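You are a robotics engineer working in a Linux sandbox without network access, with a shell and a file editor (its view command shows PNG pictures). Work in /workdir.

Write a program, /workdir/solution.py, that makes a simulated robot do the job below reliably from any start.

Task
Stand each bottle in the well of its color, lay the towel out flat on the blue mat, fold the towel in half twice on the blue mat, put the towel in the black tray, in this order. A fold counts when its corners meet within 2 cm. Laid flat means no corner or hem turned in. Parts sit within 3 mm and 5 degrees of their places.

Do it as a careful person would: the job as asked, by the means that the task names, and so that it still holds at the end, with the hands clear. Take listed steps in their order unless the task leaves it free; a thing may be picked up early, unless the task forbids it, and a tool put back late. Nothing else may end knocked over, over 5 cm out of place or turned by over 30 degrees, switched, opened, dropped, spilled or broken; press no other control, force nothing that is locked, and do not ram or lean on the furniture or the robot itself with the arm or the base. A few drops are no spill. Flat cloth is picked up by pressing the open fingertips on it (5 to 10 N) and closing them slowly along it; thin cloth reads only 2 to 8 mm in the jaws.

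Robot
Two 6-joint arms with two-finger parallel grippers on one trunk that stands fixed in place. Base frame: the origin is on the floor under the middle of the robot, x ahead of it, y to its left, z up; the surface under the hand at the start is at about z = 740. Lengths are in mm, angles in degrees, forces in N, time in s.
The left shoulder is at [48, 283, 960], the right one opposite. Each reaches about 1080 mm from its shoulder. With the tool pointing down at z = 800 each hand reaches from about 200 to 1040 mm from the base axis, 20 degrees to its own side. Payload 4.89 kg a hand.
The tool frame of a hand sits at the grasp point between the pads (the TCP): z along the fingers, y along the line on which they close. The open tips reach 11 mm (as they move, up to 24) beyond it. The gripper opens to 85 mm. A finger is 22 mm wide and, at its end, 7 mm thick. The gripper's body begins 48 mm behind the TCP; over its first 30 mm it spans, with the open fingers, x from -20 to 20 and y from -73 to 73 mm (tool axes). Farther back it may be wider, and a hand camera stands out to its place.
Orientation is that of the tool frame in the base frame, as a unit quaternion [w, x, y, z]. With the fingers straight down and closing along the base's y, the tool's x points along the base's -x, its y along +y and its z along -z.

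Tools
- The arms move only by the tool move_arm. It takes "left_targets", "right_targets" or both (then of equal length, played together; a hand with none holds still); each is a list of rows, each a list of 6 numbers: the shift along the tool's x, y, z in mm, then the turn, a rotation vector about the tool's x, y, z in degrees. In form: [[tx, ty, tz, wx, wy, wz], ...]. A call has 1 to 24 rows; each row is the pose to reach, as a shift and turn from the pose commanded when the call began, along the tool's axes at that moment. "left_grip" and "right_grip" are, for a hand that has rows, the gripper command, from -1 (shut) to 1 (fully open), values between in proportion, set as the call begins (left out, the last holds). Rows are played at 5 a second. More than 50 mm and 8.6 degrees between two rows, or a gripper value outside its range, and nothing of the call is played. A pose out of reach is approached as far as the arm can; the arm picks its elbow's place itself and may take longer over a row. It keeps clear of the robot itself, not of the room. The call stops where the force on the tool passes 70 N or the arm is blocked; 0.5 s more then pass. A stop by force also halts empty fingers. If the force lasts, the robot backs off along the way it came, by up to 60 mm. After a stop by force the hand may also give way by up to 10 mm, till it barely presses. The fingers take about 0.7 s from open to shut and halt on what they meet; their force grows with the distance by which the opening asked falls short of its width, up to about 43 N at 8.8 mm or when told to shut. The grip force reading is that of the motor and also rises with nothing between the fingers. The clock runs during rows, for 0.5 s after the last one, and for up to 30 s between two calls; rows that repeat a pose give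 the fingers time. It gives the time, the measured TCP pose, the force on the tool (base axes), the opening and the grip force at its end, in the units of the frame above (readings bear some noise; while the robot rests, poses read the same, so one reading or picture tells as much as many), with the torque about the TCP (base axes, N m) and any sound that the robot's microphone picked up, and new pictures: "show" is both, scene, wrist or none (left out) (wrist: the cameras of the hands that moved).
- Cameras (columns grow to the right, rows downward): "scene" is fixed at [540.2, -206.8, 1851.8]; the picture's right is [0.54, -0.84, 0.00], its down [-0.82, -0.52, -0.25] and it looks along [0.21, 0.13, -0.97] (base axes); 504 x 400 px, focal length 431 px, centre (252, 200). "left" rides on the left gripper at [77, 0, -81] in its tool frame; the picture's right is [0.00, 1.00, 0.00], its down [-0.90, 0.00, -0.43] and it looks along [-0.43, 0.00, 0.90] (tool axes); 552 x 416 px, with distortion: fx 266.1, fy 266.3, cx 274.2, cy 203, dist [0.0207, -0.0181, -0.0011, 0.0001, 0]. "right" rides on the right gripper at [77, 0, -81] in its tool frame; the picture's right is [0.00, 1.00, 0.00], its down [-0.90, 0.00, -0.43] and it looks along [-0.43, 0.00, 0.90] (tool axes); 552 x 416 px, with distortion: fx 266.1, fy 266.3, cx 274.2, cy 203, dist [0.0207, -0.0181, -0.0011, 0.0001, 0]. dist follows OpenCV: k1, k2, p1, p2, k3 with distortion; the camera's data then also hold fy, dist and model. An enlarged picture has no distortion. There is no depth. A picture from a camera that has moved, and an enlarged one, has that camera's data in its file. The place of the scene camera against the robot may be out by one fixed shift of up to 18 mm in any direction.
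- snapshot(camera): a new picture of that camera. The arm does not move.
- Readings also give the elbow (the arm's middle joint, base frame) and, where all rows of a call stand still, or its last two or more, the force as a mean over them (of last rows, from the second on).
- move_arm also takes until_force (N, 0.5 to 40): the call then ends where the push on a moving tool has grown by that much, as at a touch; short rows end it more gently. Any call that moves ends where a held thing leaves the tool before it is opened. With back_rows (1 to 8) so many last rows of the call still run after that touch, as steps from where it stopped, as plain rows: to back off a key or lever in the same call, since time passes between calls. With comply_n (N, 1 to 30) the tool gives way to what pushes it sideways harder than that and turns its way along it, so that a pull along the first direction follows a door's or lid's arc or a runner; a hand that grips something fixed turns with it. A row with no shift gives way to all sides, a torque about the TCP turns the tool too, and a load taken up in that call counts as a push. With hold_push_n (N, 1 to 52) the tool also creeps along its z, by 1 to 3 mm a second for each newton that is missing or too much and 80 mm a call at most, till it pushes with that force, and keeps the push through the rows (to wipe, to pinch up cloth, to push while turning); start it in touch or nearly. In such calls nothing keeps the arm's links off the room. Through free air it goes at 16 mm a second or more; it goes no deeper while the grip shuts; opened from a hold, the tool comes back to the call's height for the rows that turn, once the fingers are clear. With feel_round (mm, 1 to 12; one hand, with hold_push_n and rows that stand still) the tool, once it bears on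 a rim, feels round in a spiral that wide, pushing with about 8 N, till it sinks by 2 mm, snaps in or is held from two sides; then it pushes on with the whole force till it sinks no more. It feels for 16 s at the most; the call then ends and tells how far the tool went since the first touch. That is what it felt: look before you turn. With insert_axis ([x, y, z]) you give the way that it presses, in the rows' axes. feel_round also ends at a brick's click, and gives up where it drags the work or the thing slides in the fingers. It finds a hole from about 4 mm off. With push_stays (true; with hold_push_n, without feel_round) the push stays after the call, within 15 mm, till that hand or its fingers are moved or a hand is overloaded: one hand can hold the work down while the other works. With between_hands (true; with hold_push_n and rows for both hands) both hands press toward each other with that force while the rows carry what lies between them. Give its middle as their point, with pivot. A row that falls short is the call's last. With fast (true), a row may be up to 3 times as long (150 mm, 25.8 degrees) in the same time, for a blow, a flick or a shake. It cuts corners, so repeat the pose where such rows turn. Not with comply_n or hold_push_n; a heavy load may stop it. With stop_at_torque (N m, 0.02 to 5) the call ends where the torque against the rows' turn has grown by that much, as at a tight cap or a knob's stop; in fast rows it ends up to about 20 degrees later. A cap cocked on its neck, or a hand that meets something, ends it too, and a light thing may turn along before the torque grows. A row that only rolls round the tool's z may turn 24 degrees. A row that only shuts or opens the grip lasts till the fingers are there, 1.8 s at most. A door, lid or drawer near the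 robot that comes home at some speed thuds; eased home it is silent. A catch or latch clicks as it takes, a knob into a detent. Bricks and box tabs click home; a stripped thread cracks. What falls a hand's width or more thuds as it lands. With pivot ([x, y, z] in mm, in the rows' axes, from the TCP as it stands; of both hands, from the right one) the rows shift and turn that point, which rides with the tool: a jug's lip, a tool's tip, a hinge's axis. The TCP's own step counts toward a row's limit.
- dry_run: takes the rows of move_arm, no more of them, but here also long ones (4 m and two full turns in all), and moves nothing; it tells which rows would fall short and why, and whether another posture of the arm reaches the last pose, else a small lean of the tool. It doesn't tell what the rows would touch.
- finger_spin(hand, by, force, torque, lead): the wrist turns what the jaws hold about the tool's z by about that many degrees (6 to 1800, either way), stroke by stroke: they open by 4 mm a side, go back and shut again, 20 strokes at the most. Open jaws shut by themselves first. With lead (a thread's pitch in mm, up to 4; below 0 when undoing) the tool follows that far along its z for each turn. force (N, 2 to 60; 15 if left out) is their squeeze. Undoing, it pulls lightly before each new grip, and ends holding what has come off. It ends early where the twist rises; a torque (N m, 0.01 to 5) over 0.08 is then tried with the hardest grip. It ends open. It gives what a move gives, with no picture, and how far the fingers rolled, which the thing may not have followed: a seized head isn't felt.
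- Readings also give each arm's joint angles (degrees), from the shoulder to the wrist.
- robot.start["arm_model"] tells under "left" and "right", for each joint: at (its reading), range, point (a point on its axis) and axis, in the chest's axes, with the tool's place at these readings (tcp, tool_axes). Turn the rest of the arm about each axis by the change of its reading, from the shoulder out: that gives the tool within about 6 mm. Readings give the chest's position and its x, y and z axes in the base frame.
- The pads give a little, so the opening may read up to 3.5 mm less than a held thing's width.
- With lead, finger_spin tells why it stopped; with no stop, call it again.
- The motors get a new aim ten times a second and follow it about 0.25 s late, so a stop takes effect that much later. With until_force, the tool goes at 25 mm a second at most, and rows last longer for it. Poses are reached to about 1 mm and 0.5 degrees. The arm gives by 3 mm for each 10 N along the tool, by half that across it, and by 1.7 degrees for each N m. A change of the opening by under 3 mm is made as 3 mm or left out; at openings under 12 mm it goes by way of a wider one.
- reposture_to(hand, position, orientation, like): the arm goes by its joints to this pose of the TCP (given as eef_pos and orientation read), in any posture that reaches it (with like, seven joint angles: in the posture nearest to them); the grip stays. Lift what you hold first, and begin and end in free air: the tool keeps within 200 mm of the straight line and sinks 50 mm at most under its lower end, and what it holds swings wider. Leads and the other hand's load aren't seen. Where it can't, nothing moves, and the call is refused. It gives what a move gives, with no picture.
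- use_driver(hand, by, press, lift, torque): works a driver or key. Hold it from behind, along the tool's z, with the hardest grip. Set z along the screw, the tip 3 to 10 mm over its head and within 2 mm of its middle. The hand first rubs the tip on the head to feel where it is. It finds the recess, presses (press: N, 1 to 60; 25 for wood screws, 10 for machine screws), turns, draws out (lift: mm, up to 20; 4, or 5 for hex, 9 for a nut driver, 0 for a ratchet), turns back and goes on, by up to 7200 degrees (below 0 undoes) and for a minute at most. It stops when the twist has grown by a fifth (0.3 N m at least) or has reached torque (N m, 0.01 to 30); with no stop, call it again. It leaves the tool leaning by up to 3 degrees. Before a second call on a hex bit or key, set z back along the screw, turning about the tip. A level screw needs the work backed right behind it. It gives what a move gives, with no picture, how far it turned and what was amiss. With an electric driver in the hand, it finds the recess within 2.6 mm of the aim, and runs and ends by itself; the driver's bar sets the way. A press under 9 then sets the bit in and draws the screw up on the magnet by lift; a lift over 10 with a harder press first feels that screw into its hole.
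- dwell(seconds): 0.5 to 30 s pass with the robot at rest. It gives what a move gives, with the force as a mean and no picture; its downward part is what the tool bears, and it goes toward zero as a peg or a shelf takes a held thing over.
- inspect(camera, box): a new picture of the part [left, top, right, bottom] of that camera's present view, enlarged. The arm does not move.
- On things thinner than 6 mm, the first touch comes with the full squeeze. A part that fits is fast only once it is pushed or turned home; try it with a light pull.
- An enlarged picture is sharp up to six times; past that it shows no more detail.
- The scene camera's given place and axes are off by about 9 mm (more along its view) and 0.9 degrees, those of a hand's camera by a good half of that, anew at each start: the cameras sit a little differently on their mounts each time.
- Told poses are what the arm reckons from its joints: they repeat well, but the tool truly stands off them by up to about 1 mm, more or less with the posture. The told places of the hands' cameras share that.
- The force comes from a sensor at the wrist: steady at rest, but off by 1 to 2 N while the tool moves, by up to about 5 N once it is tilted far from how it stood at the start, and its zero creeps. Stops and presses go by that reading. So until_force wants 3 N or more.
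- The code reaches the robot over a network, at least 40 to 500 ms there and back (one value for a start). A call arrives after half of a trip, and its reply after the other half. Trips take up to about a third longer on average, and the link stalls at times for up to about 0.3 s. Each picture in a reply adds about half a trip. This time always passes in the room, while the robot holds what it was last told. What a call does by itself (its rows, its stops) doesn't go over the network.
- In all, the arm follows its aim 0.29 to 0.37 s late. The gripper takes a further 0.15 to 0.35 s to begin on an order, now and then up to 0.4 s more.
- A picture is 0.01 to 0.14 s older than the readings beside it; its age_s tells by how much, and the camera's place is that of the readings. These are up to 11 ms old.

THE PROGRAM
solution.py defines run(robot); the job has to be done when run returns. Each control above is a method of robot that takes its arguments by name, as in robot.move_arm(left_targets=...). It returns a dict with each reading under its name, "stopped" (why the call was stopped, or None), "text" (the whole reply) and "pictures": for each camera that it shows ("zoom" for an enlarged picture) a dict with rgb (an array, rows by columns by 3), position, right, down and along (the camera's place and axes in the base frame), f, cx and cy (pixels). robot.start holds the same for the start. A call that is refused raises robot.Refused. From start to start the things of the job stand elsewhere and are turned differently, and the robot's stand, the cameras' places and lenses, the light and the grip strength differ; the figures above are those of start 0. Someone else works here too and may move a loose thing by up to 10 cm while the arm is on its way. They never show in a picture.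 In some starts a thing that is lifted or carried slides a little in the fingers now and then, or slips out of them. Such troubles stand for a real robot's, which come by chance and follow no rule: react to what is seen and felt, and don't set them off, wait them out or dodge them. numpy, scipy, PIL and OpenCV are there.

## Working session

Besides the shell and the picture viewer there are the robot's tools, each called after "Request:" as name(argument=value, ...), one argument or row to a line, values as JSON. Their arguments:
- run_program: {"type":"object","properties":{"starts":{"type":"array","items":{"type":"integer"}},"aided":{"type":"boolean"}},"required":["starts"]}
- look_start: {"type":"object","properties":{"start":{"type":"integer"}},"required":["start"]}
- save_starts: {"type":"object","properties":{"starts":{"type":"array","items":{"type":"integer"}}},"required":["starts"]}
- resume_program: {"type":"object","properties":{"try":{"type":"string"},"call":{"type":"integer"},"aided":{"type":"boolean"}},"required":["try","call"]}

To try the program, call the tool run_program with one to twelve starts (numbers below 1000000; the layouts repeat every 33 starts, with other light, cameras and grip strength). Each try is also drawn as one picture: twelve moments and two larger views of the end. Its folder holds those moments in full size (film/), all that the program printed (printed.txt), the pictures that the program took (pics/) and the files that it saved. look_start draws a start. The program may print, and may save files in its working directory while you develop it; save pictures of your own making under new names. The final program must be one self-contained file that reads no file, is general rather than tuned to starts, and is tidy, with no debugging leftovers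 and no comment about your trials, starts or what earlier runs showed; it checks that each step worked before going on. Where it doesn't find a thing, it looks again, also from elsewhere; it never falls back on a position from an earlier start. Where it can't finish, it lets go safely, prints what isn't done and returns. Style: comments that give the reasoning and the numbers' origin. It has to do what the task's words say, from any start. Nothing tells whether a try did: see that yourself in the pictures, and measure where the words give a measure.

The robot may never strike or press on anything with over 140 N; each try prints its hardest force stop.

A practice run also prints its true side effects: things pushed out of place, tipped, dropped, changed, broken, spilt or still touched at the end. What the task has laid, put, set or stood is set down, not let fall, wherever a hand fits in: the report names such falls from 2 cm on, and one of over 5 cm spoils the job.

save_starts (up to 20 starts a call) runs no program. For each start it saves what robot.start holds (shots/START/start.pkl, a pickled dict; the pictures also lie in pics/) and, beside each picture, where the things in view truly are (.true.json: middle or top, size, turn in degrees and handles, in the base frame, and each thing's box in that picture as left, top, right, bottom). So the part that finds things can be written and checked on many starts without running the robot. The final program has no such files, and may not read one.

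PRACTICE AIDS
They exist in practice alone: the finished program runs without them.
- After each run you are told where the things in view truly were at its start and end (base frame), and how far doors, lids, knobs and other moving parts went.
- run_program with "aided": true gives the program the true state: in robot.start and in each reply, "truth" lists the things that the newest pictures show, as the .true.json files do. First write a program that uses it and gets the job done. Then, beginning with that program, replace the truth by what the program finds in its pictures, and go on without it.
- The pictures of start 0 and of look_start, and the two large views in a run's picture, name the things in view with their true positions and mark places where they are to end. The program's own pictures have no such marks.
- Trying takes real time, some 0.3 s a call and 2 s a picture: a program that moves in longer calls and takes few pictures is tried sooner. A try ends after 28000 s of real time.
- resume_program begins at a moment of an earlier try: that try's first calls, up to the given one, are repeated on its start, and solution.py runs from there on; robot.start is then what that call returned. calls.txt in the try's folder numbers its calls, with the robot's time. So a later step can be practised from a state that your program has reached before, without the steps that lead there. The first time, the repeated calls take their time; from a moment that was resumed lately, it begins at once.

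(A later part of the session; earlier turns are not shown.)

```bash
cd /workdir; cat dev/parts/00_head.py dev/parts/10_vision.py
```

```text
from typing import NamedTuple

import cv2
import numpy as np
from scipy.optimize import least_squares
from scipy.spatial.transform import Rotation
# ---------------------------------------------------------------- geometry

UP = np.array([0.0, 0.0, 1.0])
TABLE_Z = 740.0     # given with the task; every contact is still made by feel
MAT_Z = 742.0       # the mat is 2 mm thick
CADDY_Z = 776.0     # the caddy is a block 36 mm high


def unit(v):
    v = np.asarray(v, float)
    return v / np.maximum(np.linalg.norm(v, axis=-1, keepdims=True), 1e-9)


def dist(a, b):
    return float(np.linalg.norm(np.subtract(a, b)))


def polar(degrees):
    a = np.radians(degrees)
    return np.stack([np.cos(a), np.sin(a)], -1)


def heading(v):
    return float(np.degrees(np.arctan2(v[1], v[0])))


def wrap(degrees, period=360.0):
    return (degrees + period / 2) % period - period / 2


def left_of(v):
    v = np.asarray(v, float)
    return np.stack([-v[..., 1], v[..., 0]], -1)


def at_height(xy, z):
    xy = np.asarray(xy, float)[..., :2]
    return np.concatenate([xy, np.broadcast_to(z, xy.shape[:-1])[..., None]], -1)


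def turned(xy, degrees):
    """Points of the plane turned about the origin (both arguments broadcast)."""
    d = polar(degrees)
    xy = np.asarray(xy, float)
    return xy[..., :1] * d + xy[..., 1:2] * left_of(d)


def placed(xy, pose):
    """Points given in the frame of a thing that lies at pose (x, y, turn)."""
    return np.asarray(pose[:2]) + turned(xy, pose[2])


def local(xy, pose):
    return turned(np.asarray(xy, float)[..., :2] - np.asarray(pose[:2]), -pose[2])


def rotation(rotvec_degrees):
    return Rotation.from_rotvec(rotvec_degrees, degrees=True).as_matrix()


def rotvec(matrix):
    return Rotation.from_matrix(matrix).as_rotvec(degrees=True)


def grid(*axes):
    """All combinations of the given values, one to a row."""
    return np.stack(np.meshgrid(*axes, indexing="ij"), -1).reshape(-1, len(axes))


def around(reach, step):
    n = int(round(reach / step))
    return np.arange(-n, n + 1) * float(step)


# ---------------------------------------------------------------- pictures

UNSEEN, OTHER, TABLE, MAT, DARK, WHITE, RED, ORANGE, YELLOW, GREEN, BLUE, PURPLE = range(12)
COLOR_NAMES = {WHITE: "white", YELLOW: "yellow", ORANGE: "orange", RED: "red",
               PURPLE: "purple", BLUE: "blue", GREEN: "green"}

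# Hue (degrees), saturation and value of each class, measured in pictures that were
# balanced so that the green table reads TABLE_RGB. Later rows overrule earlier ones.
TABLE_RGB = np.array([96.0, 132.0, 96.0])
COLOR_RANGES = [
    (WHITE, (0, 360), (0.00, 0.24), (0.38, 9)),
    (TABLE, (88, 165), (0.17, 0.47), (0.20, 9)),
    (MAT, (195, 240), (0.32, 0.66), (0.20, 9)),
    (RED, (340, 360), (0.52, 1), (0.22, 9)),
    (RED, (0, 11), (0.52, 1), (0.22, 9)),
    (ORANGE, (11, 37), (0.62, 1), (0.38, 9)),
    (YELLOW, (39, 78), (0.55, 1), (0.33, 9)),
    (ORANGE, (11, 42), (0.50, 1), (0.66, 9)),     # overexposed
    (YELLOW, (48, 85), (0.44, 1), (0.66, 9)),     # overexposed
    (GREEN, (95, 165), (0.47, 1), (0.18, 9)),
    (BLUE, (212, 248), (0.66, 1), (0.20, 9)),
    (PURPLE, (252, 305), (0.40, 1), (0.18, 9)),
    (DARK, (0, 360), (0.00, 0.40), (0.00, 0.30)),
    (DARK, (0, 360), (0.00, 1), (0.00, 0.16)),
]


class View:
    """A picture and its camera. `fix` is the measured error of the camera's mount: a shift
    (mm) and a turn (degrees) in the camera's own axes."""

    def __init__(self, camera, picture, fix, last_gain=None):
        self.camera = camera
        self.told_position = np.array(picture["position"], float)
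        told = np.array([picture["right"], picture["down"], picture["along"]], float).T
        self.told_axes = Rotation.from_matrix(told).as_matrix()
        self.focal = np.array([picture["f"], picture.get("fy", picture["f"])], float)
        self.centre = np.array([picture["cx"], picture["cy"]], float) - 0.5
        self.lens = np.array(picture.get("dist", np.zeros(5)), float)
        self.set_fix(fix)
        rgb = np.ascontiguousarray(picture["rgb"][..., :3], np.uint8)
        self.gain = self._balance(rgb, last_gain)
        self.rgb = (rgb * self.gain).astype(np.float32)
        self.hsv = cv2.cvtColor(cv2.GaussianBlur(self.rgb, (0, 0), 0.8) / 255, cv2.COLOR_RGB2HSV)
        self.labels = np.full(rgb.shape[:2], OTHER, np.uint8)
        for label, *ranges in COLOR_RANGES:
            low, high = np.array(ranges, float).T
            self.labels[cv2.inRange(self.hsv, low, high) > 0] = label

    @staticmethod
    def _balance(rgb, last_gain):
        """Gains that undo the light and the camera's cast; the last ones if too little table shows."""
        green = cv2.inRange(cv2.cvtColor(rgb, cv2.COLOR_RGB2HSV), (38, 40, 40), (88, 120, 255)) > 0
        if green.mean() > 0.1:
            return TABLE_RGB / np.median(rgb[green], 0)
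        return np.ones(3) if last_gain is None else last_gain

    def set_fix(self, fix):
        self.position = self.told_position + self.told_axes @ fix[:3]
        self.axes = self.told_axes @ rotation(fix[3:])

    def project(self, points):
        d = (np.asarray(points, float) - self.position) @ self.axes
        n = np.clip(d[..., :2] / np.maximum(d[..., 2:], 1e-3), -1.8, 1.8)
        if self.lens.any():
            k1, k2, p1, p2, k3 = self.lens
            x, y = n[..., 0], n[..., 1]
            r2 = np.minimum(x * x + y * y, 2.2)     # the polynomial only holds within the picture
            radial = 1 + r2 * (k1 + r2 * (k2 + r2 * k3))
            n = np.stack([x * radial + 2 * p1 * x * y + p2 * (r2 + 2 * x * x),
                          y * radial + p1 * (r2 + 2 * y * y) + 2 * p2 * x * y], -1)
        return n * self.focal + self.centre

    def own_rays(self, points):
        """Directions to the points in the camera's axes: what the pixels say, whatever the fix."""
        return (np.asarray(points, float) - self.position) @ self.axes

    def on_plane(self, own_rays, z):
        rays = own_rays @ self.axes.T
        return self.position + rays * ((z - self.position[2]) / rays[..., 2])[..., None]

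    def label_at(self, points):
        u, v = np.moveaxis(np.rint(self.project(points)).astype(int), -1, 0)
        rows, columns = self.labels.shape
        inside = (u >= 0) & (u < columns) & (v >= 0) & (v < rows)
        return np.where(inside, self.labels[v.clip(0, rows - 1), u.clip(0, columns - 1)], UNSEEN)

    def color_at(self, points):
        """Colors at a two-dimensional array of points."""
        pixels = self.project(points).astype(np.float32)
        return cv2.remap(self.rgb, pixels[..., 0], pixels[..., 1], cv2.INTER_LINEAR,
                         borderMode=cv2.BORDER_REPLICATE)

    def pixel_size(self, point):
        return dist(point, self.position) / self.focal[0]

    def find_edges(self, points, normals, inner, reach):
        """Looks along each normal, `reach` mm to both sides, for the step from the class `inner`
        to something else. Returns the steps' offsets (mm) and which of them are clear."""
        steps = np.linspace(-reach, reach, 41)
        line = points[:, None] + normals[:, None] * steps[:, None]
        colors = self.color_at(line)
        start, change = colors[:, :4].mean(1), colors[:, -4:].mean(1) - colors[:, :4].mean(1)
        contrast = np.linalg.norm(change, axis=1)
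        share = np.einsum("nkc,nc->nk", colors - start[:, None], change) / np.maximum(contrast, 1)[:, None] ** 2
        # The area under a sharpened step gives its place to a fraction of a pixel.
        offsets = reach * (1 - 2 * np.clip(2.5 * share - 0.75, 0, 1).mean(1))
        first, last = self.label_at(line[:, 2]), self.label_at(line[:, -3])
        clear = (first == inner) & (last != UNSEEN) & (last != inner) & (contrast > 15)
        return offsets, clear & (np.abs(offsets) < 0.75 * reach), last


# ---------------------------------------------------------------- flat things: mat, caddy, tray

class Pattern:
    """A flat thing as seen from above: spots of known color to search by, and edges (point,
    outward normal, class inside, class outside or UNSEEN for any) to measure by."""

    def __init__(self, z, period, spots, edges):
        self.z, self.period = z, period
        self.spots, self.spot_labels = (np.array(column) for column in zip(*spots))
        self.edges, self.normals, self.inner, self.outer = (np.array(column) for column in zip(*edges))

    def scores(self, view, poses):
        points = poses[:, None, :2] + turned(self.spots, poses[:, 2:3])
        return (view.label_at(at_height(points, self.z)) == self.spot_labels).mean(1)

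    def search(self, view, centres, turns):
        """The best pose, coarse to fine, and the share of the spots that agree with it."""
        poses = np.array([[*c, t] for c in centres for t in turns])
        scores = np.concatenate([self.scores(view, part) for part in np.array_split(poses, len(poses) // 4000 + 1)])
        found = []
        for pose in poses[np.argsort(-scores)[:10]]:
            for reach in (12.0, 4.0):
                near = pose + grid(*[around(reach, reach / 3)] * 3)
                scores = self.scores(view, near)
                pose = near[scores >= scores.max() - 1e-9].mean(0)
            found.append((pose, scores.max()))
        return max(found, key=lambda f: f[1])

    def misfit(self, view, pose, sighting):
        """Distances (mm) of the edge points in a sighting from the edges at this pose."""
        index, rays = sighting
        seen = local(view.on_plane(rays, self.z), pose)
        return ((seen - self.edges[index]) * self.normals[index]).sum(1)

    def measure(self, view, pose):
        """Refines a pose by the edges. Returns it with the sighting of the edge points."""
        size = view.pixel_size(at_height(pose, self.z))
        for reach in (max(8.0, 5 * size), max(4.0, 4 * size), max(3.0, 3.5 * size)):
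            points = at_height(placed(self.edges, pose), self.z)
            normals = at_height(turned(self.normals, pose[2]), 0.0)
            offsets, clear, beyond = view.find_edges(points, normals, self.inner, reach)
            index = np.flatnonzero(clear & ((self.outer == UNSEEN) | (beyond == self.outer)))
            sighting = index, view.own_rays((points + normals * offsets[:, None])[index])
            if len(index) < 12:
                break
            start = pose    # a slight pull to the start keeps a thing put where few edges show
            pose = least_squares(lambda p: np.r_[self.misfit(view, p, sighting), 0.02 * (p - start)],
                                 start, loss="soft_l1", f_scale=size / 2).x
        return pose, sighting


def rectangle_pattern(z, size, label, corner):
    """A plain rectangle on the table whose corners are rounded over `corner` mm."""
    half = np.array(size) / 2
    spots = [(p, label) for p in grid(*[np.linspace(-0.6, 0.6, 3)] * 2) * half]
    edges = []
    for normal in polar([0, 90, 180, 270]):
        out, length = abs(normal @ half), abs(left_of(normal) @ half) - corner
        for s in np.linspace(-length, length, 6):
            point = normal * out + left_of(normal) * s
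            spots += [(point - normal * 11, label), (point + normal * 11, TABLE)]
        for s in np.linspace(-length, length, 30):
            edges.append((normal * out + left_of(normal) * s, normal, label, TABLE))
    return Pattern(z, 180, spots, edges)


# The color wheel, measured in pictures: six sectors in this order anticlockwise, out to a
# radius of 77 mm, round a white disc of 30 mm; the wells are 35 mm wide.
SECTORS = (ORANGE, RED, PURPLE, BLUE, GREEN, YELLOW)
WHEEL_RADIUS, DISC_RADIUS, RING_RADIUS = 77.0, 30.0, 55.0
CADDY_SIZE = np.array([170.0, 156.0])
WELL_FLOOR_Z = 748.0    # by feel: the wells are 28 mm deep
WELLS = {WHITE: np.zeros(2), **{color: RING_RADIUS * polar(60 * k) for k, color in enumerate(SECTORS)}}


def wheel_pattern():
    spots, edges = [], []
    for k, color in enumerate(SECTORS):
        for side in (-1, 1):
            spots.append((24 * polar(60 * k + 15 * side), WHITE))
            spots += [(r * polar(60 * k + a * side), color) for r, a in ((38, 21), (52, 24), (68, 24), (71, 16))]
        for a in 60 * k + np.arange(-25, 26, 5):
            edges.append((DISC_RADIUS * polar(a), polar(a), WHITE, color))
            if abs(a - 60 * k) > 5:     # in the middle of a sector the well comes too near the rim
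                edges.append((WHEEL_RADIUS * polar(a), polar(a), color, UNSEEN))
        for r in np.arange(36, 73, 3):
            edges.append((r * polar(60 * k + 30), polar(60 * k + 120), color, SECTORS[(k + 1) % 6]))
    return Pattern(CADDY_Z, 360, spots, edges)


MAT_SIZE, TRAY_SIZE = (380.0, 450.0), (194.0, 244.0)    # measured, mm
TRAY_FLOOR_Z, TRAY_RIM_Z = 744.0, 764.0
PATTERNS = {"mat": rectangle_pattern(MAT_Z, MAT_SIZE, MAT, 15),
            # A slanted view shows the tray's near wall too: its outline fits best at half height.
            "tray": rectangle_pattern((TABLE_Z + TRAY_RIM_Z) / 2, np.add(TRAY_SIZE, 7), DARK, 30),
            "caddy": wheel_pattern()}

# How far a camera's mount may be off, from the robot's data sheet (mm and degrees per axis).
MOUNT_ERROR = {"left": np.repeat([4.0, 0.5], 3), "right": np.repeat([4.0, 0.5], 3),
               "scene": np.repeat([15.0, 1.0], 3)}


def fit_cameras(sightings, poses):
    """Finds the cameras' fixes and the things' poses that make all sightings (view, name of
    the thing, edge points) agree. Returns both, and each sighting's median misfit in pixels."""
    cameras, names = list(MOUNT_ERROR), list(poses)
    spread = np.concatenate([MOUNT_ERROR[camera] for camera in cameras])

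    def split(x):
        return (dict(zip(cameras, x[:len(spread)].reshape(-1, 6))),
                dict(zip(names, x[len(spread):].reshape(-1, 3))))

    def misfits(x):
        fixes, where = split(x)
        parts = []
        for view, name, sighting in sightings:
            view.set_fix(fixes[view.camera])
            pattern = PATTERNS[name]
            size = view.pixel_size(at_height(where[name], pattern.z))
            parts.append(pattern.misfit(view, where[name], sighting) / size)
        return parts

    def residuals(x):
        return np.concatenate(misfits(x) + [x[:len(spread)] / spread])

    x = np.concatenate([np.zeros(len(spread))] + [poses[name] for name in names])
    x = least_squares(residuals, x).x
    x = least_squares(residuals, x, loss="soft_l1", f_scale=0.5).x
    return (*split(x), [np.median(np.abs(part)) if len(part) else 0.0 for part in misfits(x)])
```

```bash
cd /workdir; cat dev/parts/20_motion.py dev/parts/40_bench.py
```

```text
# ---------------------------------------------------------------- arms

HANDS = ("left", "right")
SIDE = {"left": 1.0, "right": -1.0}
FINGERS_DOWN = np.diag([-1.0, 1.0, -1.0])
CAMERA_IN_TOOL = np.array([77.0, 0.0, -81.0])
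OPEN = 85.0


class Pose(NamedTuple):
    point: np.ndarray
    axes: np.ndarray

    def shifted(self, by):
        return Pose(self.point + by, self.axes)

    def raised_to(self, z):
        return Pose(at_height(self.point, z), self.axes)


def tool_axes(yaw, tilt=0.0, toward=None):
    """Fingers down with the camera on the side opposite to the heading `yaw`, then leaned so
    that the tips point `tilt` degrees toward the heading `toward` (by default `yaw`)."""
    axis = at_height(-left_of(polar(yaw if toward is None else toward)), 0.0)
    return rotation(axis * tilt) @ rotation(UP * yaw) @ FINGERS_DOWN


def turn_between(a, b):
    """Rotation vector (degrees) of the shortest turn from direction a to direction b."""
    axis = np.cross(a, b)
    return unit(axis) * np.degrees(np.arctan2(np.linalg.norm(axis), np.dot(a, b)))


class Arm:
    """Reach of one arm in its working posture (elbow up), from the robot's own arm model."""

    def __init__(self, hand, start):
        model = start["arm_model"][hand]
        joints, axes = np.array(model["point"], float), np.array(model["axis"], float)
        self.base = np.array(start["chest position"], float) + joints[0]
        self.sideways = (joints[5] - joints[0]) @ axes[1]       # of the wrist from the arm's plane
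        self.stretch = sum(np.linalg.norm(np.cross(joints[b] - joints[a], axes[1])) for a, b in ((1, 3), (3, 4)))
        self.wrist = abs((joints[6] - joints[5]) @ axes[5])
        self.hand = abs((model["tcp"] - joints[5]) @ axes[6])

    def posture(self, pose):
        """Heading of the arm's plane, length of the stretched part, and the last two joints."""
        z = pose.axes[:, 2]
        centre = pose.point - self.hand * z - self.base
        radius = max(np.hypot(*centre[:2]), abs(self.sideways) + 1)
        plane = heading(centre) - np.degrees(np.arcsin(self.sideways / radius))
        across = at_height(left_of(polar(plane)), 0.0)
        link = unit(np.cross(z, across))
        length = np.linalg.norm(centre - across * self.sideways - link * self.wrist)
        roll = np.degrees(np.arctan2(pose.axes[:, 1] @ link, -pose.axes[:, 0] @ link))
        return plane, length, np.degrees(np.arccos(z @ across)), roll

    def reaches(self, pose, spare=12.0):
        """With `spare` mm left in the elbow, clear of the wrist's dead points and the roll's stops."""
        _, length, bend, roll = self.posture(pose)
        return 260 < length < self.stretch - spare and 22 < bend < 158 and abs(roll) < 165

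    def nearest(self, pose):
        """The pose, drawn in toward the shoulder as far as it takes to reach it."""
        inward = at_height(unit((self.base - pose.point)[:2]), 0.0)
        return pose.shifted(inward * max(0.0, 1.1 * (self.posture(pose)[1] - self.stretch + 25)))

    def coordinates(self, pose):
        """Point, lean and yaw. The yaw is counted so that a straight blend of two such
        vectors never takes the roll joint across its stop."""
        lean = turn_between(-UP, pose.axes[:, 2])
        yaw = heading(-(rotation(-lean) @ pose.axes)[:, 0])
        plane, _, _, roll = self.posture(pose)
        near = plane - roll
        return np.r_[pose.point, lean, near + wrap(yaw - near)]

    @staticmethod
    def pose(coordinates):
        return Pose(coordinates[:3], rotation(coordinates[3:6]) @ tool_axes(coordinates[6]))


class Body:
    """The robot: moves in the base frame, and pictures with the cameras' measured fixes."""

    def __init__(self, robot):
        self.robot = robot
        self.state = robot.start
        self.arms = {hand: Arm(hand, robot.start) for hand in HANDS}
        self.fixes = {camera: np.zeros(6) for camera in MOUNT_ERROR}
        self.gains = {}

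    def pose(self, hand):
        w, x, y, z = self.state[hand + "_orientation"]
        return Pose(np.array(self.state[hand + "_eef_pos"], float), Rotation.from_quat([x, y, z, w]).as_matrix())

    def width(self, hand):
        return self.state[hand + "_width"]

    def force(self, hand):
        return np.array(self.state[hand + "_force"], float)

    def _rows(self, paths, step, turn):
        """Cuts the paths (lists of poses, equally long) into rows of at most `step` mm and `turn` degrees."""
        knots = {hand: np.array([self.arms[hand].coordinates(p) for p in [self.pose(hand), *path]])
                 for hand, path in paths.items()}
        counts = 1
        for k in knots.values():
            change = np.diff(k, axis=0)
            angle = np.linalg.norm(change[:, 3:6], axis=1) + np.abs(change[:, 6])
            need = np.maximum(np.linalg.norm(change[:, :3], axis=1) / step, angle / turn)
            counts = np.maximum(counts, np.ceil(need - 1e-6).astype(int))
        times = np.concatenate([i + np.arange(1, n + 1) / n for i, n in enumerate(counts)])
        if len(times) > 2:      # ease into the end, so that the arm does not swing past it
            times = np.r_[times[:-1], times[-1] - 0.3 * (times[-1] - times[-2]), times[-1]]
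        return {hand: [Arm.pose(np.array([np.interp(t, np.arange(len(k)), c) for c in k.T])) for t in times]
                for hand, k in knots.items()}

    def move(self, paths, step=45.0, turn=8.0, rest=0, widths=None, show=None, **options):
        """Moves each hand to its pose, or through its list of poses, and waits `rest` rows.
        Returns why the robot stopped early, or None."""
        paths = {hand: [path] if isinstance(path, Pose) else list(path) for hand, path in paths.items()}
        rows = {hand: r + r[-1:] * rest for hand, r in self._rows(paths, step, turn).items()}
        for hand, width in (widths or {}).items():
            options[hand + "_grip"] = float(np.clip(2 * width / OPEN - 1, -1, 1))
        origin = {hand: self.pose(hand) for hand in rows}
        total = len(next(iter(rows.values())))
        for first in range(0, total, 24):
            call = dict(options)
            for hand, (point, axes) in origin.items():
                part = rows[hand][first:first + 24]
                call[hand + "_targets"] = [[*map(float, (p.point - point) @ axes), *map(float, rotvec(axes.T @ p.axes))]
                                           for p in part]
                origin[hand] = part[-1]
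            if show and first + 24 >= total:
                call["show"] = show
            self.state = self.robot.move_arm(**call)
            log_state(self, {h: r[-1].point for h, r in rows.items()}, options)  #DEV
            if self.state["stopped"]:
                break
        return self.state["stopped"]

    def stay(self, hands, rows=1, **options):
        """Rows that stand still: to open or shut the fingers, or to press."""
        return self.move({hand: self.pose(hand) for hand in hands}, rest=rows - 1, **options)

    def settle(self, hand, pose, within=0.7):
        """Makes up for the millimetre or so by which a move falls beside its aim."""
        for _ in range(2):
            if dist(self.pose(hand).point, pose.point) > within:
                self.move({hand: pose}, rest=1)

    def view(self, camera):
        """The picture that came with the last move, or else a new one."""
        picture = (self.state.get("pictures") or {}).get(camera)
        if picture is None:
            picture = self.robot.snapshot(camera=camera)["pictures"][camera]
        return self._view(camera, picture)

    def _view(self, camera, picture):
        view = View(camera, picture, self.fixes[camera], self.gains.get(camera))
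        self.gains[camera] = view.gain
        keep_view(view, picture, self)  #DEV
        return view

    def close_up(self, whole, points):
        """An enlarged picture of the part of the view `whole` in which these points lie."""
        pixels = whole.project(points).reshape(-1, 2)
        size = np.array(whole.labels.shape[::-1], float)
        half = size / 2 * np.clip((np.ptp(pixels, axis=0) / size).max(), 1 / 6, 1)
        middle = np.clip((pixels.min(0) + pixels.max(0)) / 2, half, size - half)
        box = [int(round(c)) for c in (*(middle - half), *(middle + half))]
        return self._view(whole.camera, self.robot.inspect(camera=whole.camera, box=box)["pictures"]["zoom"])


def hand_points(width):
    """Points on the outside of a hand (tool frame): fingers, their links, body and camera."""
    parts = [grid([-11, 0, 11], side * (width / 2 + np.array([0, thick])), [z])
             for side in (-1, 1) for z, thick in ((22, 7), (10, 9), (-2, 11), (-14, 14))]
    parts += [grid([-15, 0, 15], side * (width / 2 + np.linspace(0, thick, 4)), [z])
              for side in (-1, 1) for z, thick in ((-24, 20), (-36, 28))]
    parts.append(grid([-20, 0, 20], np.linspace(-68, 68, 12), [-48, -63, -78]))
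    parts.append(grid(np.linspace(-38, 38, 7), np.linspace(-38, 38, 7), [-80, -110, -140]))
    parts.append(CAMERA_IN_TOOL + grid([-24, -12, 0, 12, 24], [-24, -12, 0, 12, 24], [-30, -10, 10]))
    return np.concatenate(parts).astype(float)
# ---------------------------------------------------------------- the work place

class GiveUp(Exception):
    """A step cannot be finished; the text says why."""


class Bench:
    """Where the mat, the caddy, the tray and the bottles are, and moves that keep clear of them."""

    TRAVEL_Z = 955.0    # a carried bottle then passes 25 mm over the tips of the others

    def __init__(self, body):
        self.body = body
        self.poses = {}
        self.bottles = {}

    # ---- getting about

    def route(self, hand, goal, height):
        """Up to `height`, across, and down to the goal."""
        arm, here = self.body.arms[hand], self.body.pose(hand)
        return [arm.nearest(here.raised_to(max(here.point[2], height))) if here.point[2] < height - 1 else here,
                arm.nearest(goal.raised_to(height)) if goal.point[2] < height - 1 else goal, goal]

    def travel(self, goals, height=TRAVEL_Z, **options):
        return self.body.move({hand: self.route(hand, goal, height) for hand, goal in goals.items()}, **options)

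    @staticmethod
    def rest_pose(hand):
        """Beside the trunk, where the arm hides nothing of the table from the scene camera."""
        return Pose(np.array([470.0, 520.0 * SIDE[hand], 1000.0]), tool_axes(0))

    def park(self, hands=HANDS, **options):
        away = {hand: self.rest_pose(hand) for hand in hands
                if dist(self.body.pose(hand).point, self.rest_pose(hand).point) > 20}
        if away:
            self.travel(away, **options)

    def look_from(self, spots, **options):
        """Pictures from the hands' cameras, the fingers pointing down at (x, y, z, yaw)."""
        goals = {hand: self.body.arms[hand].nearest(Pose(np.array(spot[:3], float), tool_axes(spot[3])))
                 for hand, spot in spots.items()}
        self.travel(goals, height=900.0, rest=2, show="wrist", widths=dict.fromkeys(spots, OPEN), **options)
        return {hand: self.body.view(hand) for hand in spots}

    def inside(self, name, size, points, margin=0.0):
        return (np.abs(local(points, self.poses[name])) < np.array(size) / 2 + margin).all(-1)

    def surface_z(self, points):
        """Height of what a thing would lie on."""
        z = np.where(self.inside("mat", MAT_SIZE, points), MAT_Z, TABLE_Z)
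        return np.where(self.inside("tray", TRAY_SIZE, points), TRAY_FLOOR_Z, z)

    def clearance(self, points, skip=None):
        """Least distance of the points from the bottles (but one), the caddy and the far side,
        where the instruction card leans back from about 30 mm behind the mat."""
        gaps = [bottle.distance(points).min() for color, bottle in self.bottles.items() if color != skip]
        beyond = np.c_[np.abs(local(points, self.poses["caddy"])) - CADDY_SIZE / 2, points[:, 2] - CADDY_Z]
        gaps.append(beyond.max(1).min())
        far = self.poses["mat"][0] + MAT_SIZE[0] / 2 + 30
        gaps.append((far + 0.25 * (points[:, 2] - TABLE_Z) - points[:, 0]).min())
        return min(gaps)

    # ---- the mat, the caddy and the tray

    def search(self, name, view, reach=None):
        """Finds a flat thing in a view, anywhere or near its last place: pose, score and sighting."""
        pattern = PATTERNS[name]
        step, turn = {"mat": (15, 6), "tray": (15, 10), "caddy": (12, 20)}[name]
        if reach is None:
            centres = grid(np.arange(600, 1040, step), np.arange(-750, 750, step))
            turns = np.arange(-90, pattern.period - 90, turn)
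        else:
            centres = self.poses[name][:2] + grid(*[around(reach, step / 2)] * 2)
            turns = self.poses[name][2] + around(reach / 4, turn / 2) * (name != "mat")
        pose, score = pattern.search(view, centres, np.unique(turns))
        pose, sighting = pattern.measure(view, pose)
        return pose, score, sighting

    def find(self, name):
        """Looks for a flat thing with the scene camera and then from the hands, till it is found."""
        for hand, y in ((None, 0), ("right", -380), ("right", -80), ("left", 250), (None, 0)):
            if hand is None:
                self.park(rest=2, show="scene")
                view = self.body.view("scene")
            else:
                self.park([other for other in HANDS if other != hand])
                view = self.look_from({hand: (780, y, 1080, 0)})[hand]
            pose, score, sighting = self.search(name, view)
            log("find", name, pose, score)  #DEV
            if score > 0.55:
                self.poses[name] = pose
                return view, name, sighting
        raise GiveUp(f"the {name} was not found")

    def survey(self):
        """Finds everything, and measures how the cameras sit: the wells leave a bottle about
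        1 mm of play, while the cameras' given places are some 5 mm off. Seen from several
        sides and heights, the caddy and the mat only stay put with the right correction."""
        sightings = [self.find("mat"), self.find("caddy")]
        tray_view = self.find("tray")[0]
        (mat_x, mat_y, _), (caddy_x, caddy_y, _) = self.poses["mat"], self.poses["caddy"]
        overhead = []
        for left, right in (((1080, 0), (1020, 0)), ((1000, -80), (910, -80)),
                            ((930, 10), (910, 0)), ((1000, 90), (910, 80))):
            views = self.look_from({"left": (mat_x - 60, max(mat_y + 110, caddy_y + 400), *left),
                                    "right": (caddy_x, caddy_y, *right)})
            overhead += views.values()
            for hand, name in (("left", "mat"), ("right", "caddy"), ("right", "mat")):
                _, score, sighting = self.search(name, views[hand], reach=45)
                if score > 0.35 and len(sighting[0]) > 25:
                    sightings.append((views[hand], name, sighting))
        self.calibrate(sightings)
        for view in overhead + [tray_view]:
            view.set_fix(self.body.fixes[view.camera])
        self.poses["tray"] = self.search("tray", tray_view, reach=60)[0]
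        self.find_bottles(COLOR_NAMES, overhead)

    def calibrate(self, sightings):
        """Fits the cameras' fixes. A sighting that fits badly (of a thing that was moved in
        between, say) is left out and the fit repeated."""
        poses = {name: self.poses[name] for name in ("mat", "caddy")}
        while True:
            fixes, found, misfits = fit_cameras(sightings, poses)
            log("calibrate", fixes, found, np.array(misfits) * 10)  #DEV
            if max(misfits) < 1.0 or len(sightings) <= 6:
                break
            sightings.pop(int(np.argmax(misfits)))
        self.body.fixes = fixes
        self.poses.update(found)

    def check_caddy(self, view):
        """Measures the caddy anew in a near view. False if it does not show there."""
        pattern = PATTERNS["caddy"]
        pose, sighting = pattern.measure(view, self.poses["caddy"])
        if pattern.scores(view, pose[None])[0] < 0.4:
            pose, score, sighting = self.search("caddy", view, reach=120)
            if score < 0.4:
                return False
        log("caddy", pose, len(sighting[0]), pattern.scores(view, pose[None])[0], truth(self.body, "caddy"))  #DEV
        if len(sighting[0]) >= 40:
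            self.move_caddy(pose)
        return True

    def move_caddy(self, pose):
        """Notes the caddy's new place; the bottles that stand in it go along."""
        for color, bottle in self.bottles.items():
            if self.in_well(bottle):
                self.bottles[color] = bottle._replace(foot=at_height(placed(WELLS[color], pose), bottle.foot[2]))
        self.poses["caddy"] = pose

    # ---- the bottles

    def well(self, color):
        return at_height(placed(WELLS[color], self.poses["caddy"]), WELL_FLOOR_Z)

    def in_well(self, bottle):
        return bottle.upright and dist(bottle.foot, self.well(bottle.color)) < 6

    def free_places(self, centre=None, reach=130):
        """Points of the table's top, outside the caddy, where a bottle could be."""
        if centre is None:
            xy = grid(np.arange(560, self.poses["mat"][0] + 260, 5), np.arange(-780, 780, 5))
        else:
            xy = centre[:2] + grid(*[around(reach, 4)] * 2)
        xy = xy[~self.inside("caddy", CADDY_SIZE, xy, 8)]
        return at_height(xy, self.surface_z(xy))

    def find_bottles(self, colors, views):
        """Finds bottles anywhere on the table. In one slanted view a standing bottle looks much
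        like a lying one, so each candidate is judged by the three views that show it best."""
        places = self.free_places()
        for color in colors:
            found = [find_bottle(view, color, places, lying) for view in views for lying in (False, True)]
            best, best_score = None, 0.5
            for bottle, own_score in found:
                if own_score > 0.5:
                    scores = sorted(bottle_scores(view, color, bottle.foot[None], bottle.axis[None])[0] for view in views)
                    score = 0.9 * np.mean(scores[-3:]) + 0.1 * own_score
                    if score > best_score:
                        best, best_score = bottle, score
            log("bottle", COLOR_NAMES[color], best, best_score)  #DEV
            self.bottles.pop(color, None)
            if best is not None:
                self.bottles[color] = best

    def recount_bottles(self):
        """Looks over the whole table for the bottles that are not in their wells."""
        colors = [c for c in COLOR_NAMES if c not in self.bottles or not self.in_well(self.bottles[c])]
        mat_x, mat_y, _ = self.poses["mat"]
        self.park(rest=2, show="scene")
        whole = self.body.view("scene")
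        views = [self.body.close_up(whole, at_height(grid([560, 1080], [mat_y - 500, mat_y + 350]), TABLE_Z))]
        for shift in (0, 1):
            views += self.look_from({"left": (mat_x - 110 + 90 * shift, mat_y + 240 - 100 * shift, 1060, -30 * shift),
                                     "right": (mat_x - 20 - 90 * shift, mat_y - 200 - 100 * shift, 1060, 30 - 30 * shift)}).values()
        self.find_bottles(colors, views)
        self.park(["left"])
```

```bash
cd /workdir; cat dev/parts/30_bottle_vision.py dev/parts/50_bottles.py dev/r_bottles.py
```

```text
# ---------------------------------------------------------------- finding bottles

# A bottle's radius at heights above its bottom, measured in pictures: body, shoulder, cap, nozzle.
BOTTLE_RADIUS, BOTTLE_HEIGHT = 17.0, 112.0
BOTTLE_PROFILE = ((0, 68, 80, 92, 95, 112), (17, 17, 11, 11, 5, 2.5))


class Bottle(NamedTuple):
    color: int
    foot: np.ndarray    # middle of its bottom
    axis: np.ndarray

    @property
    def upright(self):
        return self.axis[2] > 0.9

    def point(self, height):
        return self.foot + self.axis * height

    def distance(self, points):
        """Roughly how far points are outside the bottle."""
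        height = (points - self.foot) @ self.axis
        inside = np.clip(height, 0, BOTTLE_HEIGHT)
        radial = np.linalg.norm(points - self.point(height[..., None]), axis=-1) - np.interp(inside, *BOTTLE_PROFILE)
        return np.where(height == inside, radial, np.hypot(np.maximum(radial, 0), height - inside))


def facing(view, feet, axes):
    """Unit vectors across the bottles: toward the camera, and sideways."""
    toward = view.position - feet
    toward = unit(toward - axes * (toward * axes).sum(-1, keepdims=True))
    return toward, np.cross(axes, toward)


def bottle_scores(view, color, feet, axes, sunk=False):
    """How well a bottle at each place explains the picture, from 0 to 1. Of one that is `sunk`
    in a well only the top counts, as the rest is hidden and its own color lies all round it."""
    toward, side = facing(view, feet, axes)

    def labels(spots):      # height, radius, angle from the side that faces the camera
        h, r, (c, s) = spots[:, 0:1], spots[:, 1:2], polar(spots[:, 2]).T[..., None]
        return view.label_at(feet[:, None] + h * axes[:, None] + r * (c * toward[:, None] + s * side[:, None]))

    body = labels(np.r_[grid([60] if sunk else [8, 25, 42, 60], [16], [-40, 0, 40]), grid([71], [15], [-45, 0, 45])]) == color
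    cap = labels(np.r_[grid([87], [10], [-40, 0, 40]), grid([93, 104], [0], [0])]) == WHITE
    if sunk:
        return body.mean(1) * cap.mean(1)
    beside = labels(np.r_[grid([10, 35, 60], [24], [-90, 90]), grid([-9], [21], [-25, 25])]) != color
    beside_cap = labels(grid([108], [15], [-90, 90])) != WHITE
    return body.mean(1) * (0.4 + 0.6 * cap.mean(1)) * (0.3 + 0.6 * beside.mean(1) + 0.1 * beside_cap.mean(1))


def bottle_edges(view, bottle):
    """Outline of a bottle for this camera: points, outward normals, tangents and classes inside."""
    toward, side = facing(view, bottle.foot, bottle.axis)
    offset = view.position - bottle.foot
    graze = np.degrees(np.arccos(min(BOTTLE_RADIUS / max(offset @ toward, 1), 1)))
    flanks = grid(np.arange(6, 64, 4), [BOTTLE_RADIUS], [-graze, graze])
    bottom = grid([0.5], [16.3], np.arange(-60, 61, 8))
    collar = grid([80.5], [11], np.arange(-60, 61, 12))
    crown = grid([92], [11], [105, 115, 125, 135, -105, -115, -125, -135])
    spots = np.r_[flanks, bottom, collar, crown]
    c, s = polar(spots[:, 2]).T[..., None]
    radial = c * toward + s * side
    points = bottle.point(spots[:, 0:1]) + spots[:, 1:2] * radial
    tangents = np.cross(bottle.axis, radial)
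    tangents[:len(flanks)] = bottle.axis
    # The normals are set square to the line of sight, so that a millimetre is one on the picture too.
    normals = unit(np.cross(tangents, points - view.position))
    normals *= np.sign((normals * radial).sum(1, keepdims=True))
    inner = np.repeat([bottle.color, WHITE], [len(flanks) + len(bottom), len(collar) + len(crown)])
    return points, normals, inner


def fit_bottle(view, bottle, shifts, turn_axis=None, pivot=None):
    """Moves the bottle along the directions `shifts`, and turns it about `turn_axis` through
    `pivot`, till its outline fits. Returns it with the share of the outline that was found."""
    size = view.pixel_size(bottle.point(50))
    for reach in np.maximum([7, 5, 3.5, 3], 4 * size):
        points, normals, inner = bottle_edges(view, bottle)
        offsets, clear, _ = view.find_edges(points, normals, inner, reach)
        if clear.sum() < 10:
            return bottle, 0.0
        motions = [np.broadcast_to(shift, points.shape) for shift in shifts]
        if turn_axis is not None:
            motions.append(np.cross(turn_axis, points - pivot) * np.radians(1))
        effect = np.stack([(motion * normals).sum(1) for motion in motions], 1)[clear]
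        step = least_squares(lambda x: np.r_[effect @ x - offsets[clear], 0.1 * x], np.zeros(len(motions)),
                             loss="soft_l1", f_scale=size / 2).x
        foot, axis = bottle.foot, bottle.axis
        if turn_axis is not None:
            turn = rotation(turn_axis * step[-1])
            foot, axis = pivot + turn @ (foot - pivot), turn @ axis
        bottle = Bottle(bottle.color, foot + step[:len(shifts)] @ np.array(shifts), axis)
    return bottle, float((clear & (np.abs(offsets) < 1.5)).mean())


def find_bottle(view, color, places, lying=False):
    """The bottle of this color, standing or lying at one of these points of the surface, and its score."""
    if lying:
        middles = places + UP * BOTTLE_RADIUS
        middles = middles[view.label_at(middles) == color]
        middles = middles[::len(middles) // 600 + 1]
        directions = at_height(polar(np.arange(0, 360, 10)), 0.0)
        axes = np.tile(directions, (len(middles), 1))
        feet = np.repeat(middles, len(directions), axis=0) - axes * 34
    else:
        feet = places[np.isin(view.label_at(places + UP * 20), (color, WHITE))]
        axes = np.broadcast_to(UP, feet.shape)
    if not len(feet):
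        return None, 0.0
    scores = bottle_scores(view, color, feet, axes)
    best = scores.argmax()
    bottle = Bottle(color, feet[best], axes[best])
    turn = (UP, bottle.point(34)) if lying else ()
    bottle, outline = fit_bottle(view, bottle, np.eye(3)[:2], *turn)
    score = max(scores[best], bottle_scores(view, color, bottle.foot[None], bottle.axis[None])[0])
    return bottle, score * min(1.0, 0.6 + outline)
# ---------------------------------------------------------------- step 1: the bottles

class BottleSorter:
    """Stands each bottle in its well. The right hand fills the caddy; a bottle that it cannot
    take there in one go (too far off, or lying) is first stood on a free spot of the mat."""

    GRIP_HEIGHT = 72.0      # the pads then hold the body's top 18 mm, and the nozzle clears the palm
    GRIP_HEIGHT_LYING = 52.0
    APPROACH_WIDTH = 52.0   # 9 mm of room on either side of the bottle
    RELEASE_WIDTH = 44.0    # enough to let go between the bottles in the caddy
    ROOM = 4.0              # least gap between the hand and anything else

    def __init__(self, bench):
        self.bench, self.body = bench, bench.body

    def run(self):
        """Takes the bottles in the order of the instruction card. Returns the colors left over."""
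        tries = dict.fromkeys(COLOR_NAMES, 0)
        while True:
            waiting = [color for color in COLOR_NAMES if not self.is_home(color)]
            open_ones = [color for color in waiting if tries[color] < 7]
            if not open_ones:
                return waiting
            color = min(open_ones, key=lambda c: tries[c] // 3)     # a hard one waits for more room
            tries[color] += 1
            log("== bottle", COLOR_NAMES[color], tries[color])  #DEV
            if color not in self.bench.bottles or not self.advance(self.bench.bottles[color]):
                self.bench.recount_bottles()

    def is_home(self, color):
        return color in self.bench.bottles and self.bench.in_well(self.bench.bottles[color])

    # ---- planning

    def room(self, hand, pose, width, color):
        """Gap round the hand at this pose; negative if it does not fit or cannot get there."""
        arm = self.body.arms[hand]
        if not (arm.reaches(pose) and arm.reaches(self.hover(pose))):
            return -1.0
        points = pose.point + hand_points(width) @ pose.axes.T
        if points[:, 2].min() < MAT_Z + 1:
            return -1.0
        return self.bench.clearance(points, skip=color)

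    @staticmethod
    def hover(pose):
        """80 mm back, where the fingertips are above the nozzles and the camera sees the bottle."""
        return pose.shifted(35 * UP - 45 * pose.axes[:, 2])

    def grasp_pose(self, bottle, yaw, tilt):
        """The fingers always close level and across the bottle; the hand leans about that line."""
        if bottle.upright:
            return Pose(bottle.point(self.GRIP_HEIGHT), tool_axes(yaw, tilt))
        axes = tool_axes(heading(bottle.axis) + yaw, tilt, heading(-bottle.axis))
        return Pose(bottle.point(self.GRIP_HEIGHT_LYING) - 14 * axes[:, 2], axes)

    def grasps(self, bottle):
        """The ways to take a bottle, best first: hand, yaw and tilt."""
        if bottle.upright:
            ways = grid(np.arange(0, 360, 10), [0, 15, -15, 25, -25, 35, -35, 45, -45])
        else:       # leaning toward its bottom, so that a quarter turn stands it up
            ways = grid([0, 180], [30, 38, 45, 52, 60])
        found = []
        for hand in HANDS:
            for yaw, tilt in ways:
                pose = self.grasp_pose(bottle, yaw, tilt)
                room = self.room(hand, pose, self.APPROACH_WIDTH, bottle.color)
                if room > self.ROOM:
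                    lean = abs(tilt) if bottle.upright else abs(tilt - 45)
                    roll = abs(self.body.arms[hand].posture(pose)[3])
                    found.append((lean + 20 * (hand == "left") + 3 * max(0, 14 - room) + 0.04 * roll, hand, yaw, tilt))
        return [way[1:] for way in sorted(found)]

    def standing_pose(self, hand, grasp, bottle, foot):
        """The best pose in which the hand stands the bottle, as held in `grasp`, on `foot`; or None."""
        upright = rotation(turn_between(bottle.axis, UP))
        best, best_cost = None, np.inf
        for turn in np.arange(-180, 180, 5):
            matrix = rotation(UP * turn) @ upright
            pose = Pose(foot + matrix @ (grasp.point - bottle.foot), matrix @ grasp.axes)
            room = self.room(hand, pose, self.RELEASE_WIDTH, bottle.color)
            if room > 1:
                rolls = [self.body.arms[hand].coordinates(p)[6] for p in (grasp, pose)]
                cost = 6 * max(0, 12 - room) + 0.05 * abs(rolls[1] - rolls[0])
                if cost < best_cost:
                    best, best_cost = pose, cost
        return best

    def free_spots(self, bottle):
        """Spots on the mat, nearest first, from which the right hand can take a bottle straight down."""
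        spots = at_height(placed(grid(around(140, 35), around(175, 35)), self.bench.poses["mat"]), MAT_Z)
        spots = [spot for spot in spots if self.bench.clearance(spot[None] + UP * 20, bottle.color) > 55
                 and self.body.arms["right"].reaches(Pose(spot + UP * 150, tool_axes(0)), spare=40)]
        return sorted(spots, key=lambda spot: dist(spot, bottle.foot))

    def plan(self, bottle):
        """Hand, yaw, tilt and the spot on the mat to take it to (None: straight to its well)."""
        ways = self.grasps(bottle)
        for hand, yaw, tilt in ways[:12]:
            grasp = self.grasp_pose(bottle, yaw, tilt)
            if hand == "right" and bottle.upright and abs(tilt) <= 15 \
                    and self.standing_pose(hand, grasp, bottle, self.bench.well(bottle.color)):
                return hand, yaw, tilt, None
        for hand, yaw, tilt in ways[:6]:
            for spot in self.free_spots(bottle)[:25]:
                if self.standing_pose(hand, self.grasp_pose(bottle, yaw, tilt), bottle, spot):
                    return hand, yaw, tilt, spot
        return None

    # ---- doing

    def advance(self, bottle):
        """One pick and place. False if afterwards it is not known where the bottle is."""
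        plan = self.plan(bottle)
        log("plan", plan)  #DEV
        if plan is None:
            return False
        hand, yaw, tilt, spot = plan
        self.bench.park([other for other in HANDS if other != hand])
        self.bench.travel({hand: self.hover(self.grasp_pose(bottle, yaw, tilt))}, height=900.0,
                          widths={hand: self.APPROACH_WIDTH}, rest=2, show="wrist")
        seen = self.look_again(self.body.view(hand), bottle)
        if seen is None:
            return False
        grasp = self.grasp_pose(seen, yaw, tilt)
        if dist(seen.foot, bottle.foot) > 10 or self.room(hand, grasp, self.APPROACH_WIDTH, seen.color) < 1:
            return True     # things have moved: plan anew
        held = self.take(hand, seen, grasp)
        return held is not None and self.stand(hand, held, spot)

    def look_again(self, view, bottle):
        """Measures the bottle from near by, and notes where its neighbours are now."""
        bench = self.bench
        places = bench.free_places(bottle.foot, 200)
        for color, other in list(bench.bottles.items()):
            if color != bottle.color and other.upright and not bench.in_well(other):
                found, score = find_bottle(view, color, places)
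                if score > 0.8:
                    bench.bottles[color] = found
        for reach, least in ((12, 0.45), (130, 0.7)):
            found, score = find_bottle(view, bottle.color, bench.free_places(bottle.foot, reach), not bottle.upright)
            log("seen", found, score, truth(self.body, COLOR_NAMES[bottle.color] + " sq"))  #DEV
            if score > least:
                bench.bottles[bottle.color] = found
                return found
        return None

    def holds(self, hand):
        """The pads give, so a 34 mm body reads 30.5 to 34 mm."""
        return 28 < self.body.width(hand) < 38

    def take(self, hand, bottle, grasp):
        """Grips the bottle. Returns it in the tool's frame, or None with the hand clear again."""
        body = self.body
        if not body.move({hand: [self.hover(grasp), grasp]}, step=20, rest=1):
            body.settle(hand, grasp, within=1.0)
            body.stay([hand], widths={hand: 20.0})
        if not self.holds(hand):
            self.let_go(hand, self.APPROACH_WIDTH)
            return None
        point, axes = body.pose(hand)
        centred = np.array([1.0, 0.0, 1.0])     # the closing fingers centre it between them
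        return Bottle(bottle.color, (bottle.foot - point) @ axes * centred, unit(bottle.axis @ axes * centred))

    def let_go(self, hand, width, **options):
        self.body.stay([hand], widths={hand: width})
        self.body.move({hand: self.hover(self.body.pose(hand))}, step=25, **options)

    def carried(self, hand, held):
        point, axes = self.body.pose(hand)
        return Bottle(held.color, point + axes @ held.foot, axes @ held.axis)

    def check_hold(self, hand, held, view):
        """Measures how the bottle sits between the pads now: it may have slid or swung there."""
        point, axes = self.body.pose(hand)
        before = self.carried(hand, held)
        slides, swings = grid(np.arange(-6, 25, 3), np.arange(-24, 25, 3)).T
        turns = Rotation.from_rotvec(swings[:, None] * axes[:, 1], degrees=True)
        feet = point + turns.apply(before.point(-slides[:, None]) - point)
        directions = turns.apply(before.axis)
        scores = bottle_scores(view, held.color, feet, directions) - 0.003 * (np.abs(slides) + np.abs(swings))
        guess = Bottle(held.color, feet[scores.argmax()], directions[scores.argmax()])
        fits = [fit_bottle(view, start, [start.axis], axes[:, 1], point) for start in (before, guess)]
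        bottle, outline = max(fits, key=lambda fit: fit[1])
        now = Bottle(held.color, (bottle.foot - point) @ axes, bottle.axis @ axes)
        log("in hand", held.foot, held.axis * 57.3, "->", now.foot, now.axis * 57.3, [f[1] for f in fits], truth(self.body, COLOR_NAMES[held.color] + " sq"))  #DEV
        return now if outline > 0.4 and dist(now.foot, held.foot) > 2.0 else held

    def stand(self, hand, held, spot):
        """Carries the bottle to its well, or to `spot`, and stands it there."""
        body, bench, color = self.body, self.bench, held.color
        bench.bottles.pop(color)
        rim = CADDY_Z if spot is None else MAT_Z
        for _ in range(4):
            target = bench.well(color) if spot is None else spot
            pose = self.standing_pose(hand, body.pose(hand), self.carried(hand, held), target)
            if pose is None:
                break
            above = pose.shifted(UP * (rim + 30 - target[2]))
            high = dist(body.pose(hand).point[:2], above.point[:2]) > 12
            bench.travel({hand: above}, height=Bench.TRAVEL_Z if high else 0.0, rest=2, show="wrist")
            if not self.holds(hand):
                return False
            view = body.view(hand)
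            held = self.check_hold(hand, held, view)
            if spot is None:
                if not bench.check_caddy(view):
                    break
                target = bench.well(color)
            if dist(self.carried(hand, held).foot[:2], target[:2]) < 12:
                if self.lower(hand, held, target, rim):
                    return self.release(hand, held, target)
                if not self.holds(hand):
                    return False
        return spot is None and self.put_back(hand, held)

    def put_back(self, hand, held):
        """The well was not to be had: stands the bottle on the mat, and finds the caddy anew."""
        bottle = self.carried(hand, held)
        for spot in self.free_spots(bottle):
            if self.standing_pose(hand, self.body.pose(hand), bottle, spot):
                self.bench.bottles[held.color] = bottle
                done = self.stand(hand, held, spot)
                old = self.bench.poses["caddy"]
                self.bench.find("caddy")
                new, self.bench.poses["caddy"] = self.bench.poses["caddy"], old
                self.bench.move_caddy(new)
                return done
        return False

    def lower(self, hand, held, target, rim):
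        """Lowers the bottle till it stands on `target`. False, and lifted again, if it sticks."""
        body = self.body
        bottle, grasp = self.carried(hand, held), body.pose(hand)
        upright = rotation(turn_between(bottle.axis, UP))
        final = Pose(target + upright @ (grasp.point - bottle.foot), upright @ grasp.axes)
        entry = final.shifted(UP * (rim + 5 - target[2]))
        body.move({hand: [entry.shifted(UP * 12), entry]}, step=12, rest=1)
        body.settle(hand, entry)
        body.move({hand: final.shifted(-6 * UP)}, step=4, until_force=5.0)

        def height():
            return self.carried(hand, held).foot[2] - target[2]

        if height() > 8 and rim > target[2] and self.holds(hand):
            # It sits on the rim: feel round for the well, then go on down.
            body.stay([hand], hold_push_n=10.0, feel_round=4.0, insert_axis=[float(c) for c in -held.axis])
            if height() < rim - target[2] - 3:
                body.move({hand: body.pose(hand).shifted(-(height() + 6) * UP)}, step=4, until_force=6.0)
        log("lowered to", self.carried(hand, held).foot, truth(self.body, COLOR_NAMES[held.color] + " sq"))  #DEV
        if height() < 8 and self.holds(hand):
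            return True
        body.move({hand: body.pose(hand).raised_to(entry.point[2] + 25)}, step=15)
        return False

    def release(self, hand, held, target):
        """Lets go, and looks whether the bottle stands where it should."""
        self.let_go(hand, self.RELEASE_WIDTH, rest=2, show="wrist")
        view = self.body.view(hand)
        bottle = Bottle(held.color, target, UP)
        feet = target + at_height(grid(*[around(3, 1.5)] * 2), 0.0)
        score = bottle_scores(view, held.color, feet, np.broadcast_to(UP, feet.shape), sunk=True).max()
        log("released", score, target, truth(self.body, COLOR_NAMES[held.color] + " sq"))  #DEV
        if score > 0.5:
            self.bench.bottles[held.color] = bottle
        return score > 0.5
def run(robot):
    LIMIT[0] = 600
    body = Body(robot); bench = Bench(body)
    bench.survey()
    left = BottleSorter(bench).run()
    bench.park(rest=2, show="scene")
    _pickle.dump(dict(fixes=body.fixes, poses=bench.poses, bottles={c: tuple(b) for c, b in bench.bottles.items()}, arm_model=robot.start["arm_model"]), open("bench.pkl", "wb"))
    print("left over", left, body.state["clock"], _time.time() - _T0)
```

```bash
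cd /workdir; ls runs | tail -30; ls runs/008_start0 | head -30; cat dev/mont.py dev/dbg.py; cat shots/0/pics/*scene*.true.json | python3 -c "
import json,sys
d=json.load(sys.stdin)
for t in (d if isinstance(d,list) else d.get('things',d)): 
    if 'towel' in t['name']: print(t)
"
```

```text
002_start1
003_start0
004_start0
005_start0
005_start1
005_start15
005_start16
005_start6
005_start7
006_start0
007_start0
008_start0
008_start1
008_start10
008_start14
008_start15
008_start16
008_start18
008_start19
008_start2
008_start3
008_start7
008_start8
bench.pkl
calls.txt
film
film.png
log.txt
pics
printed.txt
solution.py
v001.pkl
v002.pkl
v003.pkl
v004.pkl
v005.pkl
v006.pkl
v007.pkl
v008.pkl
v009.pkl
v010.pkl
v011.pkl
v012.pkl
v013.pkl
v014.pkl
v015.pkl
v016.pkl
v017.pkl
v018.pkl
v019.pkl
v020.pkl
v021.pkl
v022.pkl
import sys
from PIL import Image, ImageDraw
def mont(out, files, cols=3, scale=1.0):
    ims=[Image.open(f).convert('RGB') for f in files]
    ims=[im.resize((int(im.width*scale),int(im.height*scale)),Image.LANCZOS) if scale!=1 else im for im in ims]
    w=max(i.width for i in ims); h=max(i.height for i in ims)
    rows=(len(ims)+cols-1)//cols
    W=Image.new('RGB',(w*min(cols,len(ims)),h*rows))
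    for j,(im,f) in enumerate(zip(ims,files)):
        ImageDraw.Draw(im).text((3,3),'/'.join(f.split('/')[-1:]),fill=(255,0,255))
        W.paste(im,((j%cols)*w,(j//cols)*h))
    W.save(out)
if __name__=='__main__':
    mont('/workdir/pics/m.png',sys.argv[3:],int(sys.argv[1]),float(sys.argv[2]))
import numpy as np, cv2
PAL=np.array([[0,0,0],[120,90,60],[90,140,90],[110,140,200],[40,40,40],[255,255,255],[255,0,0],[255,140,0],[255,255,0],[0,220,0],[0,0,255],[170,0,220]],np.uint8)
def tile(ims,cols,out='/workdir/pics/m.png',scale=1):
    ims=[np.clip(i,0,255).astype(np.uint8) for i in ims]
    ims=[np.dstack([i]*3) if i.ndim==2 else i for i in ims]
    h=max(i.shape[0] for i in ims); w=max(i.shape[1] for i in ims)
    W=np.zeros((h*((len(ims)+cols-1)//cols),w*min(cols,len(ims)),3),np.uint8)
    for j,i in enumerate(ims): W[j//cols*h:j//cols*h+i.shape[0],j%cols*w:j%cols*w+i.shape[1]]=i
    if scale!=1: W=cv2.resize(W,None,fx=scale,fy=scale,interpolation=cv2.INTER_AREA if scale<1 else cv2.INTER_CUBIC)
    cv2.imwrite(out,W[...,::-1])
{'name': 'towel', 'centre': [829.0, 377.0, 761.0], 'corners': [[841.0, 284.0, 741.0], [929.0, 346.0, 754.0], [822.0, 484.0, 764.0], [686.0, 426.0, 741.0]], 'top_z': 804.0, 'own_corners': [[791.0, 335.0, 741.0], [929.0, 346.0, 754.0], [869.0, 404.0, 753.0], [686.0, 426.0, 741.0]], 'lies_open': 0.27, 'box': [81, 70, 158, 133]}
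```

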